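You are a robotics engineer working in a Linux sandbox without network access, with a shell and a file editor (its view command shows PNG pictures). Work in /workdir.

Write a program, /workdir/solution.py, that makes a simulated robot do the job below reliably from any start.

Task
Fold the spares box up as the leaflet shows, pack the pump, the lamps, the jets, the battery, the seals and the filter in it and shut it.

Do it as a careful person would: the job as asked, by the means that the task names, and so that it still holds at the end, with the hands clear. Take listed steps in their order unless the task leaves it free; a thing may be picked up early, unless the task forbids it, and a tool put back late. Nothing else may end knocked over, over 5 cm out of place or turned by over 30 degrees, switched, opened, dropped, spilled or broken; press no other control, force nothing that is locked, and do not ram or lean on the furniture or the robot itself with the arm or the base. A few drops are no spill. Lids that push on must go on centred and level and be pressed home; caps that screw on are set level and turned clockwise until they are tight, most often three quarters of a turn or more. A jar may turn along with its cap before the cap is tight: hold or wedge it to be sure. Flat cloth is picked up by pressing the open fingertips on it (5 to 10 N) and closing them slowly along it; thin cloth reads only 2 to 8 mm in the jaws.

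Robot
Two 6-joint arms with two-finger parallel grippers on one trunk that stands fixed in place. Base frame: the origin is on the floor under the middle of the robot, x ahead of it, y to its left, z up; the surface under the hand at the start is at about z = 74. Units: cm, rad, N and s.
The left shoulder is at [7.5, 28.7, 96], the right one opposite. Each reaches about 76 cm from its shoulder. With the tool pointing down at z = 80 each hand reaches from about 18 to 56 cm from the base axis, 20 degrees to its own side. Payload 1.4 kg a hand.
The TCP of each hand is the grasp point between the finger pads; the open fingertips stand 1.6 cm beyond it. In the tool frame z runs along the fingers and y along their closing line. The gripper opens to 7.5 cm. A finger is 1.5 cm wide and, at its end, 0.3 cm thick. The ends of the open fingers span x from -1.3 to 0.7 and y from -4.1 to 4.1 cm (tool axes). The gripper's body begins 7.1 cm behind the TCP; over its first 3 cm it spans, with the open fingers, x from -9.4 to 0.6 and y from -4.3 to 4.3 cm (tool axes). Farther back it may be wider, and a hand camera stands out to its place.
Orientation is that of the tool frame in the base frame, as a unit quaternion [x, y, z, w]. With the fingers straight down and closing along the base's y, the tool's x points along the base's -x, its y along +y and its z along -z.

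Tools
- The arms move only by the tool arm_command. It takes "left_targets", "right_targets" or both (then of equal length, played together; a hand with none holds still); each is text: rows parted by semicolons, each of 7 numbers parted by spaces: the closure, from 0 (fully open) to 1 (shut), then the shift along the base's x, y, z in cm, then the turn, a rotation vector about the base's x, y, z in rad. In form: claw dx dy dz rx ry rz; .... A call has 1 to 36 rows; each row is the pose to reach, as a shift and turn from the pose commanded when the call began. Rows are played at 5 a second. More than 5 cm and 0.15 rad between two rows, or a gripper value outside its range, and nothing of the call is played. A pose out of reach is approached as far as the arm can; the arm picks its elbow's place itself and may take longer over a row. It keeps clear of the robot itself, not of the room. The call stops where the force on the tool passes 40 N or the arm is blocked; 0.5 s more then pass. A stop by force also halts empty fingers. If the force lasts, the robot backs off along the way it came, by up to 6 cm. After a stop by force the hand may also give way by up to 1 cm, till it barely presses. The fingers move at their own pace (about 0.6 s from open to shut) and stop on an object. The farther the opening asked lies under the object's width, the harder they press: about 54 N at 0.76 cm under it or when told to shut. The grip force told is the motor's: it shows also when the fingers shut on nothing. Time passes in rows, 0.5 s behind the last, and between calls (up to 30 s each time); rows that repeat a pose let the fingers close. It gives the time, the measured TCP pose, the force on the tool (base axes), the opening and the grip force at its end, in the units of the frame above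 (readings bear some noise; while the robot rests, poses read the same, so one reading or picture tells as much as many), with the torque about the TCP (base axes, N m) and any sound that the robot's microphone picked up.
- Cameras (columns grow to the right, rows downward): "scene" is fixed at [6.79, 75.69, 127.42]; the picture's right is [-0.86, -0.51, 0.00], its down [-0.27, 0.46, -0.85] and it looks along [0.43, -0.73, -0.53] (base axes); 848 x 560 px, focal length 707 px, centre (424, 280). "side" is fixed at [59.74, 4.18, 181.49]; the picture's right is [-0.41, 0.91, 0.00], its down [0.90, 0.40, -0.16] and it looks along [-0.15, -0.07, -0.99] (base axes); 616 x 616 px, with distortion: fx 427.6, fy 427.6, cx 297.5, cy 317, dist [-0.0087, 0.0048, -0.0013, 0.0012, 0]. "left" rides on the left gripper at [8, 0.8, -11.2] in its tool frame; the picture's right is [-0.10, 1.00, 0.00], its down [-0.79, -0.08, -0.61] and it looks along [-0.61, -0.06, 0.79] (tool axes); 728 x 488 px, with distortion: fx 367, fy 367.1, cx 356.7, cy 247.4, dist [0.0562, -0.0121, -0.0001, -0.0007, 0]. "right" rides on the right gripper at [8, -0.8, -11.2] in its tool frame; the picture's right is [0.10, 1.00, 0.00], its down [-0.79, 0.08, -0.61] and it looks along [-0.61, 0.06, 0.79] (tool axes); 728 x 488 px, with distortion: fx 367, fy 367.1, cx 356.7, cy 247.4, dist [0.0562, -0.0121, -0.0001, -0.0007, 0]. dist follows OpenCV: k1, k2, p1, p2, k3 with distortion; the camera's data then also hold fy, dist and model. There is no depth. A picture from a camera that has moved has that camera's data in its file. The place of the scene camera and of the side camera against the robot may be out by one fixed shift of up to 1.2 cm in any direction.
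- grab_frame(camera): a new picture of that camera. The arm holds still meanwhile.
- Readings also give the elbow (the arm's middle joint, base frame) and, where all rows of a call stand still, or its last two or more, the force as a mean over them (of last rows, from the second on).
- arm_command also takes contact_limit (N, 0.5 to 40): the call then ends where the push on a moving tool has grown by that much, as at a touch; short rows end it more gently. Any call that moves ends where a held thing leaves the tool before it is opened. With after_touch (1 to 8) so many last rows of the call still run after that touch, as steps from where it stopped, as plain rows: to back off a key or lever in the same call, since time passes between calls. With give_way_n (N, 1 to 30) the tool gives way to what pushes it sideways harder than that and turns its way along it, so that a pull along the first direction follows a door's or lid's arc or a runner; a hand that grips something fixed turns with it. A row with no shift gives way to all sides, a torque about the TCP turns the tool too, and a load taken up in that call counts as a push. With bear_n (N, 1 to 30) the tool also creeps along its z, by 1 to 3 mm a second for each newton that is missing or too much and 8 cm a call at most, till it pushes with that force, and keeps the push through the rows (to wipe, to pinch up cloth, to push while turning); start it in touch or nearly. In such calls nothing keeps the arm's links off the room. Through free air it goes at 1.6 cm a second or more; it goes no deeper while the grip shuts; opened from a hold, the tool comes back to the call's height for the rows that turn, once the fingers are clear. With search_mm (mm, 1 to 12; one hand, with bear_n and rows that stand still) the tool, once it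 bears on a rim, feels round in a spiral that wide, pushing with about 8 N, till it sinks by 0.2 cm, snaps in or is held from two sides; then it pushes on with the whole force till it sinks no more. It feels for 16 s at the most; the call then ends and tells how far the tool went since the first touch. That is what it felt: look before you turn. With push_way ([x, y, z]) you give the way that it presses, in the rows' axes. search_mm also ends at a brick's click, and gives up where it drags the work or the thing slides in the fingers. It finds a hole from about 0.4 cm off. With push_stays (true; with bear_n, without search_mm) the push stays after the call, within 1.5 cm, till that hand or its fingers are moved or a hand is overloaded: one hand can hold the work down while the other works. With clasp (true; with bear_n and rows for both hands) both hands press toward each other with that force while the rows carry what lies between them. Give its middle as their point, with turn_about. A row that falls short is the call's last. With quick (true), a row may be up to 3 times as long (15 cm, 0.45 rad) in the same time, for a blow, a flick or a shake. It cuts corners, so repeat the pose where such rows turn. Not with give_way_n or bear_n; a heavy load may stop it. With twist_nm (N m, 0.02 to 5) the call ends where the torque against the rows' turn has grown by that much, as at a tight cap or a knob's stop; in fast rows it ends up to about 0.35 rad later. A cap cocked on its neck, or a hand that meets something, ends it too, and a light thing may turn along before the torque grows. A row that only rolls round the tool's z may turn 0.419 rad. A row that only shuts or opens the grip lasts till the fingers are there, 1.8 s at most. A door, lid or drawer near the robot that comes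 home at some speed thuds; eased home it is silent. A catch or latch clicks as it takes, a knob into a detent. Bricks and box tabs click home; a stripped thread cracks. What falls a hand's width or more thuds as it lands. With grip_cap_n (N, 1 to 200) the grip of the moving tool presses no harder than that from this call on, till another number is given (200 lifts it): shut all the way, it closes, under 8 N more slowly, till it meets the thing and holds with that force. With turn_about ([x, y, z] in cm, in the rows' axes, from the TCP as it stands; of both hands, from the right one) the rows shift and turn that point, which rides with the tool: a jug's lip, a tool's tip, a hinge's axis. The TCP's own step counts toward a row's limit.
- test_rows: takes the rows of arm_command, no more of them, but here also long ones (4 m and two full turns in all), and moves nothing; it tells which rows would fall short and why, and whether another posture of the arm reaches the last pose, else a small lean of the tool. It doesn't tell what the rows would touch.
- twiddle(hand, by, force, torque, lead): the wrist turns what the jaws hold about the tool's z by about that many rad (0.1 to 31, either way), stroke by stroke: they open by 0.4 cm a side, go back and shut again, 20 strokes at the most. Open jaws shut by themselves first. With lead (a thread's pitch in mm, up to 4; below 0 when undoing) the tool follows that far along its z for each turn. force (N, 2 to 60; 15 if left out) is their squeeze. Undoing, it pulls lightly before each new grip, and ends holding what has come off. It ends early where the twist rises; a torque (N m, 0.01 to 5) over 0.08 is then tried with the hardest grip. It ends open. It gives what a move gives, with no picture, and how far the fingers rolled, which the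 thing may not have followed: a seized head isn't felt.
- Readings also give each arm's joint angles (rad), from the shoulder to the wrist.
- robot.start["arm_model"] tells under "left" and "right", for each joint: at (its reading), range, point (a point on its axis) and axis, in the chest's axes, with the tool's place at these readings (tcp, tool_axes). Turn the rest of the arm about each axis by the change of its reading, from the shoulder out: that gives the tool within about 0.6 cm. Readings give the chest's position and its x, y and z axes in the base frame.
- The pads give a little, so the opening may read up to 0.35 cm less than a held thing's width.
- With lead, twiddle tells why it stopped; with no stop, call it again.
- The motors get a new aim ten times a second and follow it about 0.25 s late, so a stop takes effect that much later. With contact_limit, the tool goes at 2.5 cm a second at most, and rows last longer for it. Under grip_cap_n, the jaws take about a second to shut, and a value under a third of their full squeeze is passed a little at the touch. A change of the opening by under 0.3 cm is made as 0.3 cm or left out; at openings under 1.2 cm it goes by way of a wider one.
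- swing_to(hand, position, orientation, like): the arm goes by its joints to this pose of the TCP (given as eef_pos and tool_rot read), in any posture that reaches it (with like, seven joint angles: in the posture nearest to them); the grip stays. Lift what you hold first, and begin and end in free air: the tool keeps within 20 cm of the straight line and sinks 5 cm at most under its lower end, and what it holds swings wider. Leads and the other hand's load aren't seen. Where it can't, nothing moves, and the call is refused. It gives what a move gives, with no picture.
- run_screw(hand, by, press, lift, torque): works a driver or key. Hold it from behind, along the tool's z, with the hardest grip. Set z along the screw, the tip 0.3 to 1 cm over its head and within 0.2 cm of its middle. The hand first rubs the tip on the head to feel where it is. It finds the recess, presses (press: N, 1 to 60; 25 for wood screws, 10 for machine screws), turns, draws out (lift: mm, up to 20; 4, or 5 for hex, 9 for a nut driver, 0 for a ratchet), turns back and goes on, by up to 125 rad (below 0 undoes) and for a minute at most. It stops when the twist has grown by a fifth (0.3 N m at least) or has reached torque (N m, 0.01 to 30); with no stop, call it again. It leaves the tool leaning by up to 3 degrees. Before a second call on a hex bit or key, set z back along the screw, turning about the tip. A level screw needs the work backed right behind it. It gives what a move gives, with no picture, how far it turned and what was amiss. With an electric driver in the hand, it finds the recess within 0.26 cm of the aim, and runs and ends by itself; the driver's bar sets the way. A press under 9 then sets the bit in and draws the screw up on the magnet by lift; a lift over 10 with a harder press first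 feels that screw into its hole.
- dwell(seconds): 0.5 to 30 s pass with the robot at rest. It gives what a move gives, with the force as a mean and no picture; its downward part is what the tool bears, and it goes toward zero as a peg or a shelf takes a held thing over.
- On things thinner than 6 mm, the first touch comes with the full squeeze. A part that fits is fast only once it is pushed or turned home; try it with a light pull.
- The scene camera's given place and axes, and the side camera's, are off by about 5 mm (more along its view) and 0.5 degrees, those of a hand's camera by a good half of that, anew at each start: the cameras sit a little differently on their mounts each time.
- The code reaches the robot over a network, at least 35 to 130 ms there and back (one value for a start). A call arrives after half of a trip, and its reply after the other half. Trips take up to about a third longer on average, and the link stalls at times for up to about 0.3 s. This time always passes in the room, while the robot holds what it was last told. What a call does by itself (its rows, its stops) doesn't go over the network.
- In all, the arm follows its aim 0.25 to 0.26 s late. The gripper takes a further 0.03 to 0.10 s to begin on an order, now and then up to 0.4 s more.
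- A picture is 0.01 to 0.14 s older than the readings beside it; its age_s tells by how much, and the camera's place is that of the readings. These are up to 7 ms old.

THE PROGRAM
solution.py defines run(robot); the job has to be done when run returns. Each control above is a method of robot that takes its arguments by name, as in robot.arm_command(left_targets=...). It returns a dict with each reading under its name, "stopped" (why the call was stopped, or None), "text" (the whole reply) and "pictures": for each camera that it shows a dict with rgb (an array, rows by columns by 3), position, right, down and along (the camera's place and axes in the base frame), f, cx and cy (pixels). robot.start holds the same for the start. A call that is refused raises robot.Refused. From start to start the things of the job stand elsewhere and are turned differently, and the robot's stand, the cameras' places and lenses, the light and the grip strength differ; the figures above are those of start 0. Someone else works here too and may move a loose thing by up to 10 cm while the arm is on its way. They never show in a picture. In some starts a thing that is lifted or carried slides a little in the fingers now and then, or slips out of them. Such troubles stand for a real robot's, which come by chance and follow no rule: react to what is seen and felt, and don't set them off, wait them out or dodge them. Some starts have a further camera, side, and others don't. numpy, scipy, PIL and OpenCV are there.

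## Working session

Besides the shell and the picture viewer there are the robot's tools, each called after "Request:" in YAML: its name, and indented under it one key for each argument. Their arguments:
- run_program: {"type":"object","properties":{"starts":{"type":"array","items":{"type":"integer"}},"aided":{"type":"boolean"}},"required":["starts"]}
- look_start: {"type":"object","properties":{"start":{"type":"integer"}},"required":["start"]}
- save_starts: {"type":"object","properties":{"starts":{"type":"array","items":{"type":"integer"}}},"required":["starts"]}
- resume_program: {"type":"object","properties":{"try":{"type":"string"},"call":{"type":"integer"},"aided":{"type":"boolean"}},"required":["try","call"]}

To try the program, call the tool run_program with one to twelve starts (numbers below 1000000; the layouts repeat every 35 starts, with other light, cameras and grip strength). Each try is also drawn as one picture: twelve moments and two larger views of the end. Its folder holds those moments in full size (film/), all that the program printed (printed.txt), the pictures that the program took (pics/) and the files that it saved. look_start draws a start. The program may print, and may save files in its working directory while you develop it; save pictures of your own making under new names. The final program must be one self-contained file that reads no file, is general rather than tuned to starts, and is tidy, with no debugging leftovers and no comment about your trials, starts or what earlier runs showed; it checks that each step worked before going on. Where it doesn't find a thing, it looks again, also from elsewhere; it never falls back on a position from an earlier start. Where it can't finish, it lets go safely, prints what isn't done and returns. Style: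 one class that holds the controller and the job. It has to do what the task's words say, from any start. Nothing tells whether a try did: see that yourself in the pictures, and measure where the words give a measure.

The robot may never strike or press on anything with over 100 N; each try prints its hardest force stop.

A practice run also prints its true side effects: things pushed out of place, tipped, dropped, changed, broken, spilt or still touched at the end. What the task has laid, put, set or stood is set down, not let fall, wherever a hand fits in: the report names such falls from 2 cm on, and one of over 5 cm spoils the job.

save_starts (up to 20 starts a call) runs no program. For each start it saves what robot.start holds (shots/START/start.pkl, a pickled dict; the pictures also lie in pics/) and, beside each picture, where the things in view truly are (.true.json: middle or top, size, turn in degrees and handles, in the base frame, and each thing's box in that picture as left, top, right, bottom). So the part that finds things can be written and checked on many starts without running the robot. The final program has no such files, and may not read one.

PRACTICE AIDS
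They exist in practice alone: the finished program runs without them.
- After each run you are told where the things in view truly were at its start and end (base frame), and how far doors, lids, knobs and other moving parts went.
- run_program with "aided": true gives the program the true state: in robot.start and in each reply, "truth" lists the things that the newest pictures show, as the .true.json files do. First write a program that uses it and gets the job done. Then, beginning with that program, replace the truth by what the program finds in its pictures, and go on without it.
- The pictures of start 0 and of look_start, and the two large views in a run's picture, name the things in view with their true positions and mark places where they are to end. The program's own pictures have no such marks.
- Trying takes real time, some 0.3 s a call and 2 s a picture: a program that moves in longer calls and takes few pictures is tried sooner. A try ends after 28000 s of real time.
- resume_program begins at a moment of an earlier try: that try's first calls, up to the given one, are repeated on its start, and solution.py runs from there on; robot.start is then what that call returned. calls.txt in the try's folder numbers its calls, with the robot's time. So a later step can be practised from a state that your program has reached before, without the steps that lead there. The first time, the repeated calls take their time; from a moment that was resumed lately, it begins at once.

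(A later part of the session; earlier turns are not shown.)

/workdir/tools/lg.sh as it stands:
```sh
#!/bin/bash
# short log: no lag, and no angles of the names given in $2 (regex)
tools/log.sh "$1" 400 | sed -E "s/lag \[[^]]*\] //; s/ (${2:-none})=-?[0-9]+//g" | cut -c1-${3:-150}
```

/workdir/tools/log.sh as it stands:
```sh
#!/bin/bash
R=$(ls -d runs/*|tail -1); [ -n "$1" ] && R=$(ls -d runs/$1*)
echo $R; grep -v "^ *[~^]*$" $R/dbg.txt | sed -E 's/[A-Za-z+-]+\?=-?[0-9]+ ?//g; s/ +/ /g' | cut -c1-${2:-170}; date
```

Request:
resume_program:
  try: "runs/059_start10"
  call: 405
  aided: true

```text
start 10: the program ran to its end; ended at 792 s after 54 calls; force stops 0; side effects: none; picture: runs/066_start10/film.png
truly, at the start (base frame, cm): spares box middle [34.9, 1.3, 74.1], turned -9.0 degrees; pump middle [64.8, 42.1, 75.0], turned -92.0 degrees; spares box inside top [34.9, 1.5, 74.3], turned -9.0 degrees; lamps middle [21.8, 36.0, 74.8], turned 100.0 degrees; jets middle [48.6, 41.2, 74.9], turned -56.0 degrees; battery middle [47.7, -23.5, 75.0], turned -49.0 degrees; seals middle [22.6, -26.4, 74.8], turned 124.0 degrees; filter middle [32.2, -39.1, 75.0], turned -131.0 degrees; spares box left back ear middle [23.9, 13.9, 74.1], turned to 0.0 degrees (shut 90.0, open 0.0); spares box back wall middle [36.5, 12.0, 74.1], turned to -0.0 degrees (shut 90.0, open 0.0); spares box left lid wing middle [26.5, 24.3, 74.1], turned to 0.0 degrees (shut 90.0, open 0.0); spares box lid middle [38.1, 22.2, 74.1], turned to 0.0 degrees (shut 90.0, open 0.0); spares box left side middle [22.2, 3.3, 74.1], turned to 0.0 degrees (shut 90.0, open 0.0); spares box lid flap middle [39.6, 32.0, 74.1], turned to 0.0 degrees (shut 90.0, open 0.0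); spares box right back ear middle [49.2, 10.0, 74.1], turned to 0.0 degrees (shut 90.0, open 0.0); spares box right lid wing middle [49.7, 20.8, 74.1], turned to 0.0 degrees (shut 90.0, open 0.0)
truly, at the end (base frame, cm): spares box middle [39.0, 5.4, 74.1], turned -4.0 degrees; pump middle [64.8, 42.1, 75.0], turned -92.0 degrees; spares box inside top [39.0, 5.6, 74.3], turned -4.0 degrees; lamps middle [21.8, 36.0, 74.8], turned 100.0 degrees; jets middle [48.6, 41.2, 74.9], turned -56.0 degrees; battery middle [48.1, -23.8, 75.0], turned -53.0 degrees; seals middle [22.6, -26.4, 74.8], turned 124.0 degrees; filter middle [32.2, -39.1, 75.0], turned -131.0 degrees; spares box wall top middle [38.4, -2.4, 79.5], turned to 84.7 degrees (shut 90.0, open 0.0); spares box inner wall middle [38.4, -2.1, 76.9], turned to 94.5 degrees (shut 90.0, open 0.0); spares box front wall middle [38.4, -2.8, 76.8], turned to 89.5 degrees (shut 90.0, open 0.0); spares box right side middle [49.2, 4.6, 76.8], turned to 88.9 degrees (shut 90.0, open 0.0); spares box right back ear middle [46.8, 12.7, 76.9], turned to 87.8 degrees (shut 90.0, open 0.0); spares box left front ear middle [31.1, -1.9, 76.9], turned to 89.6 degrees (shut 90.0, open 0.0); spares box left side middle [28.8, 6.2, 76.8], turned to 88.9 degrees (shut 90.0, open 0.0); spares box back wall middle [39.8, 15.9, 75.3], turned to 26.4 degrees (shut 90.0, open 0.0)
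truly, parts that move: spares box left back ear turns from 90 (shut) to 0 (open) degrees: 0 at the start, 0 to 88.7 on the way, 88.7 at the end; spares box back wall turns from 90 (shut) to 0 (open) degrees: -0 at the start, -0.1 to 26.4 on the way, 26.4 at the end; spares box left lid wing turns from 90 (shut) to 0 (open) degrees: 0 at the start, 0 to 154 on the way, 90.2 at the end; spares box lid turns from 90 (shut) to 0 (open) degrees: 0 at the start, -1.8 to 0.1 on the way, -1.8 at the end; spares box left side turns from 90 (shut) to 0 (open) degrees: 0 at the start, 0 to 89 on the way, 88.9 at the end; spares box lid flap turns from 90 (shut) to 0 (open) degrees: 0 at the start, 0 to 71.6 on the way, 38 at the end; spares box right back ear turns from 90 (shut) to 0 (open) degrees: 0 at the start, 0 to 88.7 on the way, 87.8 at the end; spares box right lid wing turns from 90 (shut) to 0 (open) degrees: 0 at the start, 0 to 87.6 on the way, 87.6 at the end
```

```bash
cd /workdir && tools/lg.sh "" 'top|in|fr|S.|F.|B.' 170
```

```text
runs/066_start10
406 t=704.2 look l at [-7.79 22.37 8.81] F [ 0.4 0.03 -0.9 ] w 6.37 g 0.0 | W-=92 W+=88 | ([40.1, 1.6, 74.2], -5.0, 0) 
pry 46.0 0.0
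410 t=713.7 bite l at [-0. 31.33 0.24] F [ 0.8 1.27 22. ] w 4.13 g 17.2 | W-=92 W+=88 | ([40.1, 1.7, 74.1], -5.0, 0) 
413 t=720.7 rolled l at [ 0.23 30.1 2.07] F [-0.01 0.1 18.7 ] w 4.11 g 15.3 | W-=92 flap=48 W+=88 | ([40.1, 1.7, 74.1], -5.0, 0) 
415 t=724.2 look l at [ 0.15 31.23 7.47] F [ 0.79 0.17 -0.5 ] w 5.3 g 0.0 | W-=92 flap=22 W+=88 | ([40.1, 1.7, 74.1], -5.0, 0) 
pry 46.0 0.0
419 t=730.7 bite l at [ 0.18 31.05 0.22] F [ 0.78 0.27 20. ] w 3.98 g 10.5 | W-=92 flap=22 W+=88 | ([40.1, 1.8, 74.1], -5.0, 0) 
422 t=738.3 rolled l at [ 0.32 29.92 1.93] F [-1.2 1.2 20.1] w 3.69 g 11.7 | W-=92 flap=72 W+=88 | ([40.1, 1.8, 74.2], -5.0, 0) 
424 t=741.7 look l at [-0.07 31.29 7.46] F [-0.86 -0.47 -0.3 ] w 4.99 g 0.0 | W-=92 flap=38 W+=88 | ([40.1, 1.8, 74.1], -5.0, 0) 
bend 97 0.0
428 t=746.7 look l at [-0.02 28.84 8.38] F [ 1.24 -0.4 -0.6 ] w 5.28 g 0.1 | W-=92 flap=38 W+=88 | ([40.1, 1.8, 74.1], -5.0, 0) 
== checkpoint flap call 428 t 746.7
434 t=756.1 look r at [-0.04 -7.25 8.16] F [-0.72 0.24 0.2 ] w 3.8 g 0.1 | | ([39.0, 5.5, 74.1], -5.0, 0) 
436 t=762.4 held r at [ 4.43 -1.72 0.62] F [ 1.22 1.01 15.4 ] w 0.31 g 0.2 | | ([39.0, 5.5, 74.1], -5.0, 0) 
[False, True, True, True, True, True, True, True, True]
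440 t=771.4 pinch! l at [-9.78 19.9 3.09] F [0.16 0.51 0. ] w 0.26 g 20.1 | W-=90 | ([39.0, 5.5, 74.1], -5.0, 0) 
442 t=773.8 up l at [-9.6 14.06 10.83] F [-1.89 1.05 -4.3 ] w 0.26 g 20.3 | W-=90 lid=-1 | ([39.0, 5.5, 74.2], -5.0, 0) 
444 t=775.2 up l at [-9.6 9.75 12.38] F [-3.25 2.84 -3.2 ] w 0.26 g 21.0 | W-=90 lid=-1 | ([39.0, 5.4, 74.1], -5.0, 0) 
446 t=776.5 up l at [-9.67 7.65 12.55] F [-2.47 4.31 -2.7 ] w 0.26 g 20.8 | W-=90 lid=-2 | ([39.0, 5.4, 74.1], -5.0, 0) 
 ! 447 left hand out of reach, approached as far as the arm can: row 2 (row 2: the arm would meet the other arm; short by 1.3 cm and 0.087 rad)
448 t=777.5 up l at [-9.64 7.56 12.56] F [-1.06 3.02 -1.8 ] w 0.26 g 20.7 | W-=90 lid=-2 | ([39.0, 5.4, 74.1], -5.0, 0) 
451 t=783.1 top l at [-9.49 7.8 12.58] F [-0.19 2.79 -1.8 ] w 0.26 g 20.6 | W-=90 lid=-1 | ([39.0, 5.4, 74.1], -4.0, 0) 
 ! 452 left hand out of reach, approached as far as the arm can: row 1 (row 1: the arm would meet the other arm; short by 0.9 cm and 0.017 rad)
454 t=786.2 look l at [-8.9 13.74 16.23] F [-0.95 -0.76 -1.2 ] w 3.74 g 0.0 | W-=90 bk=26 | ([39.0, 5.4, 74.1], -4.0, 0) 
455 t=786.2 l at [-8.9 13.74 16.23] F [-0.95 -0.76 -1.2 ] w 3.74 g 0.0 | W-=90 bk=26 | ([39.0, 5.4, 74.1], -4.0, 0) 
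459 t=791.9 l at [-10.87 29.8 24.52] F [-0.27 -0.42 -0.1 ] w 3.74 g 0.0 | bk=26 | ([39.0, 5.4, 74.1], -4.0, 0) 
== checkpoint back call 459 t 791.9
== checkpoint end call 459 t 791.9
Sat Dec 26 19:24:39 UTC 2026
```

```bash
cd /workdir && ls src exp tools && wc -l src/*.py
```

```text
exp:
x1.py
x10.py
x11.py
x12.py
x13.py
x14.py
x15.py
x16.py
x17.py
x18.py
x19.py
x2.py
x20.py
x21.py
x22.py
x23.py
x24.py
x25.py
x26.py
x3.py
x4.py
x5.py
x6.py
x7.py
x8.py
x9.py

src:
a_head.py
b_arm.py
c_see.py
d_fold.py
z_dev.py

tools:
build.py
calib1.py
cam.py
crops.py
flatfit.py
kin.py
lg.sh
log.sh
montage.py
off.py
stiff.py
t1.py
  221 src/a_head.py
  226 src/b_arm.py
  268 src/c_see.py
  226 src/d_fold.py
   84 src/z_dev.py
 1025 total
```

```bash
cd /workdir && cat src/a_head.py src/b_arm.py
```

```text
"""Fold the spares box as its leaflet shows, pack the six cartons in it and shut it.

Lengths are in cm, angles in degrees unless they are joint angles, poses are 4 x 4 matrices.
The box frame has its origin on the table under the middle of the box's floor, X across the
blank and Y toward the lid.
"""
import cv2
import numpy as np
from scipy.ndimage import gaussian_filter, map_coordinates
from scipy.optimize import least_squares
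from scipy.spatial.transform import Rotation

HANDS = ("left", "right")
JOINTS = [0, 1, 3, 4, 5, 6]
STIFFNESS = np.array([8000, 8000, 8000, 1000, 1000, 1000.0])  # N cm / rad
TABLE = 74.0
CARD = 0.3
OPENING = 7.5
DOWN = np.diag([-1.0, 1.0, -1.0])
TIP = np.array([0.0, 0.0, 1.5])
SET = 0.63  # the share of a fold, beyond its first 8 degrees, that a crease keeps
SETTING = 5.0  # seconds for which a fold is held


def _symmetric(half):
    return half + [(-x, y) for x, y in reversed(half)]


def _blank():
    """name: (parent, a point of the crease, the crease's axis, the flat outline)"""
    panels = {
        "floor": (None, (0, 0), (1, 0), _symmetric([(10.15, -8.15), (10.15, 8.15)])),
        "front": ("floor", (0, -8.15), (-1, 0), _symmetric([(10.3, -13.47), (10.3, -8.15)])),
        "top": ("front", (0, -13.47), (-1, 0), _symmetric([(9.9, -14.15), (9.9, -13.47)])),
        "inner": ("top", (0, -14.15), (-1, 0), _symmetric([(9.66, -19.15), (9.88, -14.15)])),
        "back": ("floor", (0, 8.15), (1, 0), _symmetric([(10.15, 8.15), (10.15, 13.46)])),
        "lid": ("back", (0, 13.46), (1, 0), _symmetric([(9.75, 13.46), (9.75, 28.76)])),
        "flap": ("lid", (0, 28.76), (1, 0), _symmetric([(9.24, 28.76), (8.1, 33.2)])),
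    }
    ear = [(10.47, 7.83), (15.27, 7.83), (15.27, 11.85), (14.27, 13.72), (10.47, 13.72)]
    wing = [(9.75, 14.1), (10.6, 14.2), (11.5, 14.75), (12.45, 16.0), (13.45, 17.55),
            (14.2, 19.0), (14.2, 26.5), (9.75, 28.2)]
    side = [(10.15, -7.83), (15.45, -7.83), (15.45, 7.83), (10.15, 7.83)]
    for s in (1, -1):
        panels["side", s] = ("floor", (s * 10.15, 0), (0, -s), [(s * x, y) for x, y in side])
        panels["wing", s] = ("lid", (s * 9.75, 0), (0, -s), [(s * x, y) for x, y in wing])
        for name, e in (("front ear", -1), ("back ear", 1)):
            panels[name, s] = (("side", s), (0, e * 7.83), (e, 0), [(s * x, e * y) for x, y in ear])
    return panels


PANELS = _blank()
CREASES = [name for name in PANELS if name != "floor"]


class Unfinished(Exception):
    """A step could not be done."""


def unit(v):
    return np.asarray(v, float) / np.linalg.norm(v)


def spin(vector):
    """The rotation matrix of a rotation vector in rad."""
    angle = np.linalg.norm(vector)
    if angle < 1e-12:
        return np.eye(3)
    x, y, z = np.asarray(vector) / angle
    k = np.array([[0, -z, y], [z, 0, -x], [-y, x, 0]])
    return np.eye(3) + np.sin(angle) * k + (1 - np.cos(angle)) * k @ k


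def rot(axis, degrees):
    return spin(np.eye(3)["xyz".index(axis)] * np.radians(degrees))


def turn_of(matrix):
    return Rotation.from_matrix(matrix[:3, :3]).as_rotvec()


def pose(position=(0, 0, 0), rotation=np.eye(3), point=(0, 0, 0)):
    """The pose with this rotation that puts its own point at position."""
    result = np.eye(4)
    result[:3, :3] = rotation
    result[:3, 3] = np.asarray(position, float) - rotation @ np.asarray(point, float)
    return result


def about(centre, step):
    """A shift step[:3] and a turn step[3:] about centre."""
    return pose(centre + np.asarray(step[:3]), spin(step[3:]), centre)


def apply(frame, points):
    return np.asarray(points, float) @ frame[:3, :3].T + frame[:3, 3]


def inverse(frame):
    return pose((0, 0, 0), frame[:3, :3].T, frame[:3, 3])


def gap(a, b):
    """The shift and turn that lead from pose b to pose a."""
    return np.r_[a[:3, 3] - b[:3, 3], turn_of(a[:3, :3] @ b[:3, :3].T)]


def blend(a, b, share):
    step = gap(b, a) * share
    return pose(a[:3, 3] + step[:3], spin(step[3:]) @ a[:3, :3])


def wrap(degrees, period=360.0):
    return (degrees + period / 2) % period - period / 2


def heading(frame):
    return np.degrees(np.arctan2(frame[1, 0], frame[0, 0]))


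def cuboid(xs, ys, zs):
    return np.array([(x, y, z) for x in xs for y in ys for z in zs], float)


def gripper_parts(width):
    """Convex lumps of the gripper in the tool frame."""
    parts = [cuboid((-9.5, 0.7), (-4.4, 4.4), (-7.9, -5.6)), cuboid((-7.3, -1.5), (-2.9, 2.9), (-20, -7.9))]
    for s in (1, -1):
        def slab(x, thick, z):
            return cuboid((x, 0.65), (s * width / 2, s * (width / 2 + thick)), (z,))
        parts.append(np.vstack([slab(-0.8, 0.3, 1.6), slab(-3.4, 0.85, -1.0)]))
        parts.append(np.vstack([slab(-3.4, 0.85, -1.0), slab(-6.3, 1.8, -3.5)]))
        parts.append(np.vstack([slab(-6.3, 1.8, -3.5), slab(-9.6, 2.5, -4.8), slab(-9.6, 2.5, -6.0)]))
    return parts + [cuboid((-2, 9.5), (-1.6, 1.6), (-12.7, -9.7))]


def filled(part):
    """Points on and in a convex lump."""
    return np.unique(np.vstack([part[:, None] + share * (part - part[:, None]) for share in (0.25, 0.5)]).reshape(-1, 3), axis=0)


BODY = np.vstack([filled(part) for part in gripper_parts(OPENING)])
HOUSING = np.vstack([gripper_parts(OPENING)[k] for k in (0, 1, -1)])


def panel_frames(box, folds):
    """Where each panel's flat outline is carried by the creases."""
    frames = {}
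    for name, (parent, point, axis, _) in PANELS.items():
        if parent is None:
            frames[name] = box
        else:
            turn = np.radians(folds[name]) * np.array([*axis, 0.0])
            frames[name] = frames[parent] @ about(np.array([*point, CARD / 2]), np.r_[0, 0, 0, turn])
    return frames


def within(outline, points, margin=0.0):
    """Which points lie in a convex outline that is grown by margin."""
    corners = np.asarray(outline, float)
    along = np.roll(corners, -1, 0) - corners
    normals = np.c_[along[:, 1], -along[:, 0]] / np.linalg.norm(along, axis=1)[:, None]
    normals *= np.sign(((corners - corners.mean(0)) * normals).sum(1))[:, None]
    return (points[..., :2] @ normals.T - (corners * normals).sum(1) < margin).all(-1)


def project(view, points):
    x, y, z = np.moveaxis(apply(inverse(view["pose"]), points), -1, 0)
    z = np.maximum(z, 0.05)
    x, y = x / z, y / z
    k1, k2, p1, p2, k3 = view["dist"]
    r2 = np.minimum(x * x + y * y, 3.0)
    gain = 1 + r2 * (k1 + r2 * (k2 + r2 * k3))
    x, y = (x * gain + 2 * p1 * x * y + p2 * (r2 + 2 * x * x),
            y * gain + 2 * p2 * x * y + p1 * (r2 + 2 * y * y))
    return np.stack([view["fx"] * x + view["cx"], view["fy"] * y + view["cy"]], -1)


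def sample(image, pixels, outside=0.0):
    return map_coordinates(image, [pixels[..., 1], pixels[..., 0]], order=1, cval=outside)


def peak(scores, offsets):
    """The place and height of each row's maximum, between the samples."""
    rows = np.arange(len(scores))
    best = np.clip(scores.argmax(1), 1, scores.shape[1] - 2)
    a, b, c = scores[rows, best - 1], scores[rows, best], scores[rows, best + 1]
    share = np.clip(0.5 * (a - c) / np.minimum(a - 2 * b + c, -1e-6), -1, 1)
    return offsets[best] + share * (offsets[1] - offsets[0]), b


def _edge_samples():
    """Points along the panels' borders: panel, place, outward normal, the crease that lies there."""
    rows = []
    for index, (name, (_, _, _, outline)) in enumerate(PANELS.items()):
        corners = np.array(outline, float)
        for a, b in zip(corners, np.roll(corners, -1, 0)):
            length = np.linalg.norm(b - a)
            if length < 1.0:
                continue
            normal = unit([b[1] - a[1], a[0] - b[0]])
            normal *= np.sign(normal @ (a - corners.mean(0)))
            crease = -1
            for k, other in enumerate(CREASES):
                parent, point, axis, _ = PANELS[other]
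                off = [abs((c[0] - point[0]) * axis[1] - (c[1] - point[1]) * axis[0]) for c in (a, b)]
                if name in (other, parent) and max(off) < 0.05:
                    crease = k
            for share in np.linspace(0.35 / length, 1 - 0.35 / length, max(2, int(length / 0.6))):
                place = a + share * (b - a)
                tab = name == "inner" and normal[1] < -0.9
                if tab and min(abs(abs(place[0]) - 3.95), abs(abs(place[0]) - 7.25)) < 0.4:
                    continue
                place[1] -= 0.28 * (tab and 4 < abs(place[0]) < 7.2)
                rows.append([index, *place, *normal, crease])
    for x in np.r_[np.arange(4.2, 7.1, 0.4), -np.arange(4.2, 7.1, 0.4)]:
        rows += [[0, x, -7.68, 0, 1, -2], [0, x, -7.22, 0, -1, -2]]
    return np.array(rows)


EDGES = _edge_samples()


class SparesBoxJob:
    """The controller of both arms, their cameras, and the job."""

    def __init__(self, robot):
        self.robot = robot
        self.reading = start = robot.start
        chest = pose(start["chest position"], Rotation.from_matrix(np.array(start["chest axes"]).T).as_matrix())
        self.chain, self.mount, self.command = {}, {}, {}
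        for hand in HANDS:
            model = start["arm_model"][hand]
            axes = np.array(model["axis"])[JOINTS] @ chest[:3, :3].T
            self.chain[hand] = {
                "at": np.array(model["at"])[JOINTS],
                "range": np.array(model["range"])[JOINTS],
                "points": apply(chest, np.array(model["point"])[JOINTS]),
                "axes": axes / np.linalg.norm(axes, axis=1)[:, None],
                "tool": chest @ pose(model["tcp"], Rotation.from_matrix(np.array(model["tool_axes"]).T).as_matrix()),
            }
            self.command[hand] = self.chain[hand]["tool"]
            self.mount[hand] = inverse(self.command[hand]) @ self.camera_pose(start["pictures"][hand])
        self.closure = {hand: 1 - start[hand + "_width"] / OPENING for hand in HANDS}
        self.push = {hand: np.zeros(6) for hand in HANDS}
        self.fixed = [name for name in ("scene", "side") if name in start["pictures"]]
        self.arm_error = {hand: np.zeros(9) for hand in HANDS}
        self.lens_error = {name: np.eye(4) for name in (*HANDS, *self.fixed)}
        self.drift = {hand: np.eye(4) for hand in HANDS}
        self.box = np.eye(4)
        self.folds = dict.fromkeys(CREASES, 0.0)
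        self.mirror = 1
        self.fore, self.aft = "right", "left"

    # ---------------------------------------------------------------- kinematics

    def forward(self, hand, joints):
        """The tool's pose, and a point and the axis of each joint."""
        chain, frame, points, axes = self.chain[hand], np.eye(4), [], []
        for point, axis, angle in zip(chain["points"], chain["axes"], joints - chain["at"]):
            points.append(apply(frame, point))
            axes.append(frame[:3, :3] @ axis)
            frame = frame @ pose(point, spin(axis * angle), point)
        return frame @ chain["tool"], np.array(points), np.array(axes)

    def solve(self, hand, target, joints):
        """Joint angles for a pose, and by how much they miss it."""
        weights = np.array([1, 1, 1, 20, 20, 20.0])
        for _ in range(60):
            tool, points, axes = self.forward(hand, joints)
            miss = gap(target, tool) * weights
            if np.linalg.norm(miss) < 2e-3:
                break
            slope = np.vstack([np.cross(axes, tool[:3, 3] - points).T, axes.T]) * weights[:, None]
            step = np.linalg.solve(slope.T @ slope + 0.5 * np.eye(6), slope.T @ miss)
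            before = joints
            joints = np.clip(joints + step / max(1.0, abs(step).max() / 0.3), *self.chain[hand]["range"].T)
            if abs(joints - before).max() < 1e-5:
                break
        return joints, np.linalg.norm(miss)

    def joint_error(self, hand, joints, error=None):
        """How far the links stand from the motors' readings: a fixed offset and a sag under their weight."""
        error = self.arm_error[hand] if error is None else error
        tool, points, axes = self.forward(hand, joints)
        masses = np.array([points[2], points[3], apply(tool, (-4, 0, -12))])
        result = error[:6].copy()
        for k in (1, 2, 3):
            result[k] += error[5 + k] * np.cross(masses[k - 1:] - points[k], (0, 0, -0.01)).sum(0) @ axes[k]
        return result

    def joints(self, hand):
        return np.array(self.reading[hand + "_joint angles"])[JOINTS]

    def real(self, hand, joints=None):
        """Where the tool truly is at these readings."""
        joints = self.joints(hand) if joints is None else joints
        return self.drift[hand] @ self.forward(hand, joints + self.joint_error(hand, joints))[0]

    def aim(self, hand):
        """Where the tool would truly be if it kept to its command."""
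        joints = commanded = self.solve(hand, self.command[hand], self.joints(hand))[0]
        for _ in range(4):
            joints = commanded - self.lean(hand, joints, self.push[hand])
        return self.real(hand, joints)

    def lean(self, hand, joints, force):
        """How far the joints give way under a force that the fingertips exert."""
        tool, points, axes = self.forward(hand, joints)
        return ((np.cross(apply(tool, TIP) - points, force[:3]) + force[3:]) * axes).sum(1) / STIFFNESS

    def bearable(self, hand, joints, force):
        """As much of a force as the arm can exert before it trails its command so far that it counts as blocked."""
        trail = gap(self.forward(hand, joints + self.lean(hand, joints, force))[0], self.forward(hand, joints)[0])
        return force / max(1.0, np.linalg.norm(trail[:3]) / 9.0)

    def motor_angles(self, hand, target, seed, spare=0.0):
        """Readings at which the tool is truly at target, or None where the joints have less than spare left."""
        links, miss = self.solve(hand, inverse(self.drift[hand]) @ target, seed)
        joints = links - self.joint_error(hand, links - self.arm_error[hand][:6])
        low, high = self.chain[hand]["range"].T
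        if miss > 0.05 or joints[2] < 0.36 + 3 * spare or (joints < low + spare).any() or (joints > high - spare).any():
            return None
        return joints

    def posture(self, hand, target, spare=0.0):
        return self.motor_angles(hand, target, np.array([0.3 if hand == "right" else -0.3, 0.7, 1.4, 0.8, 1.57, 0.0]), spare)

    def reaches(self, hand, target):
        body = apply(target, BODY)
        if ((body[:, 0] < 17.8) & (body[:, 2] > 81) & (body[:, 2] < 94)).any():
            return False
        return apply(target, HOUSING)[:, 2].min() > TABLE + 0.6 and self.posture(hand, target, 0.045) is not None

    def bearing(self, hand, point):
        """The direction in which an arm reaches out to a point."""
        x, y = (np.asarray(point) - self.chain[hand]["points"][0])[:2]
        return np.degrees(np.arctan2(y, x))

    def above(self, hand, target, rise):
        """The pose so much higher, leaning outward or drawn in as far as the arm's reach asks."""
        tip = apply(target, TIP) + (0, 0, rise)
        outward = rot("z", self.bearing(hand, tip))[:, 0]
        for lean in (0, 4, 8, 12, 17, 23, 30, 40, -8, -16):
            for back in (0, 0.2 * rise):
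                result = pose(tip - back * outward, spin(np.radians(lean) * np.cross(outward, (0, 0, 1))) @ target[:3, :3], TIP)
                if self.reaches(hand, result):
                    return result
        raise Unfinished(f"the {hand} hand can't get above {np.round(target[:3, 3])}")

    # ---------------------------------------------------------------- motion

    def rows(self, hand, path, step):
        """Commands and closures along a path of true poses.

        A number in the path sets the closure. A pose may be paired with a force that the fingertips
        are to exert there: the soft joints are then aimed that much beyond it."""
        here, closure, push = self.aim(hand), self.closure[hand], self.push[hand]
        joints = self.solve(hand, self.command[hand], self.joints(hand))[0]
        joints = joints - self.lean(hand, joints, push)
        rows = []
        for entry in path:
            if np.isscalar(entry):
                closure = entry
                continue
            target, force = (entry[0], np.r_[entry[1], 0, 0, 0][:6]) if isinstance(entry, tuple) else (entry, np.zeros(6))
            change = np.linalg.norm((force - push) / (1, 1, 1, 24, 24, 24))
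            way = self.way(hand, here, joints, target, step, change)
            for k, joints in enumerate(way, 1):
                exerted = self.bearable(hand, joints, push + k / len(way) * (force - push))
                rows.append((self.forward(hand, joints + self.lean(hand, joints, exerted))[0], closure, exerted))
            here, push = target, force
        if not rows or np.isscalar(path[-1]):
            rows += [(rows[-1][0] if rows else self.command[hand], closure, push)] * 2
        return rows

    def way(self, hand, here, joints, target, step, change):
        """Joint angles row by row: along the straight line where the arm can follow it, else by the joints."""
        def shares(shift, turn):
            count = int(np.ceil(max(1, (shift + 0.25 * change) / step, turn / min(0.125, 0.06 * step) + change / 4)))
            return np.arange(1, count + 1) / count

        straight = [joints]
        for share in shares(*np.linalg.norm(gap(target, here).reshape(2, 3), axis=1)):
            if straight[-1] is not None:
                straight.append(self.motor_angles(hand, blend(here, target, share), straight[-1]))
        if straight[-1] is not None:
            return straight[1:]
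        goal = self.posture(hand, target)
        if goal is None:
            raise Unfinished(f"the {hand} hand can't reach {np.round(target[:3, 3])}")
        poses = [self.forward(hand, joints + share * (goal - joints))[0] for share in np.linspace(0, 1, 11)]
        pace = 10 * np.max([np.linalg.norm(gap(a, b).reshape(2, 3), axis=1) for a, b in zip(poses, poses[1:])], 0)
        return [joints + share * (goal - joints) for share in shares(*pace)]

    def play(self, rows, **options):
        """Play rows of one hand or both; tells whether they were stopped."""
        length = max(map(len, rows.values()))
        rows = {hand: part + part[-1:] * (length - len(part)) for hand, part in rows.items()}
        for first in range(0, length, 36):
            texts = {}
            for hand, part in rows.items():
                texts[hand + "_targets"] = ";".join(
                    " ".join(f"{value:.4f}" for value in (np.clip(closure, 0, 1), *gap(target, self.command[hand])))
                    for target, closure, _ in part[first:first + 36])
            self.reading = self.robot.arm_command(**texts, **options)
            for hand, part in rows.items():
                self.command[hand], self.closure[hand], self.push[hand] = part[first:first + 36][-1]
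            for hand in HANDS:
                if self.reading["stopped"] or hand + " hand out of reach" in self.reading["text"]:
                    self.command[hand], self.push[hand] = self.forward(hand, self.joints(hand))[0], np.zeros(6)
            if self.reading["stopped"]:
                return True
        return False

    def take_stock(self, hand):
        """In free air the tool keeps to its command, unless a stop has changed that unnoticed."""
        tool = self.forward(hand, self.joints(hand))[0]
        if np.linalg.norm(gap(self.command[hand], tool) * (1, 1, 1, 15, 15, 15)) > 0.8:
            self.command[hand] = tool

    def move(self, hand, *path, step=3.5, **options):
        return self.play({hand: self.rows(hand, path, step)}, **options)

    def move_both(self, paths, step=3.5, **options):
        return self.play({hand: self.rows(hand, path, step) for hand, path in paths.items()}, **options)

    def travel(self, hand, target, closure, *then, height=12.0):
        """Go to target over the top of everything on the table."""
        here = self.aim(hand)
        rises = [TABLE + height - apply(place, TIP)[2] for place in (here, target)]
        near = np.linalg.norm(gap(here, target) * (1, 1, 0, 6, 6, 6)) < 7
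        path = [] if near else [self.above(hand, place, rise) for place, rise in zip((here, target), rises) if rise > 1]
        if rises[0] > 1 and not near:
            return self.move(hand, path[0], closure, *path[1:], target, *then)
        return self.move(hand, closure, *path, target, *then)

    def shifted(self, target, shift):
        return pose(shift) @ target

    def settle(self, hand, target, tolerance=0.15, axes=(1, 1, 1)):
        """Make up for the joints' friction until the fingertips are at target."""
        for _ in range(3):
            miss = (apply(target, TIP) - apply(self.real(hand), TIP)) * axes
            if np.linalg.norm(miss) < tolerance or np.linalg.norm(miss) > 1.5:
                break
            self.move(hand, self.shifted(self.aim(hand), miss))
```

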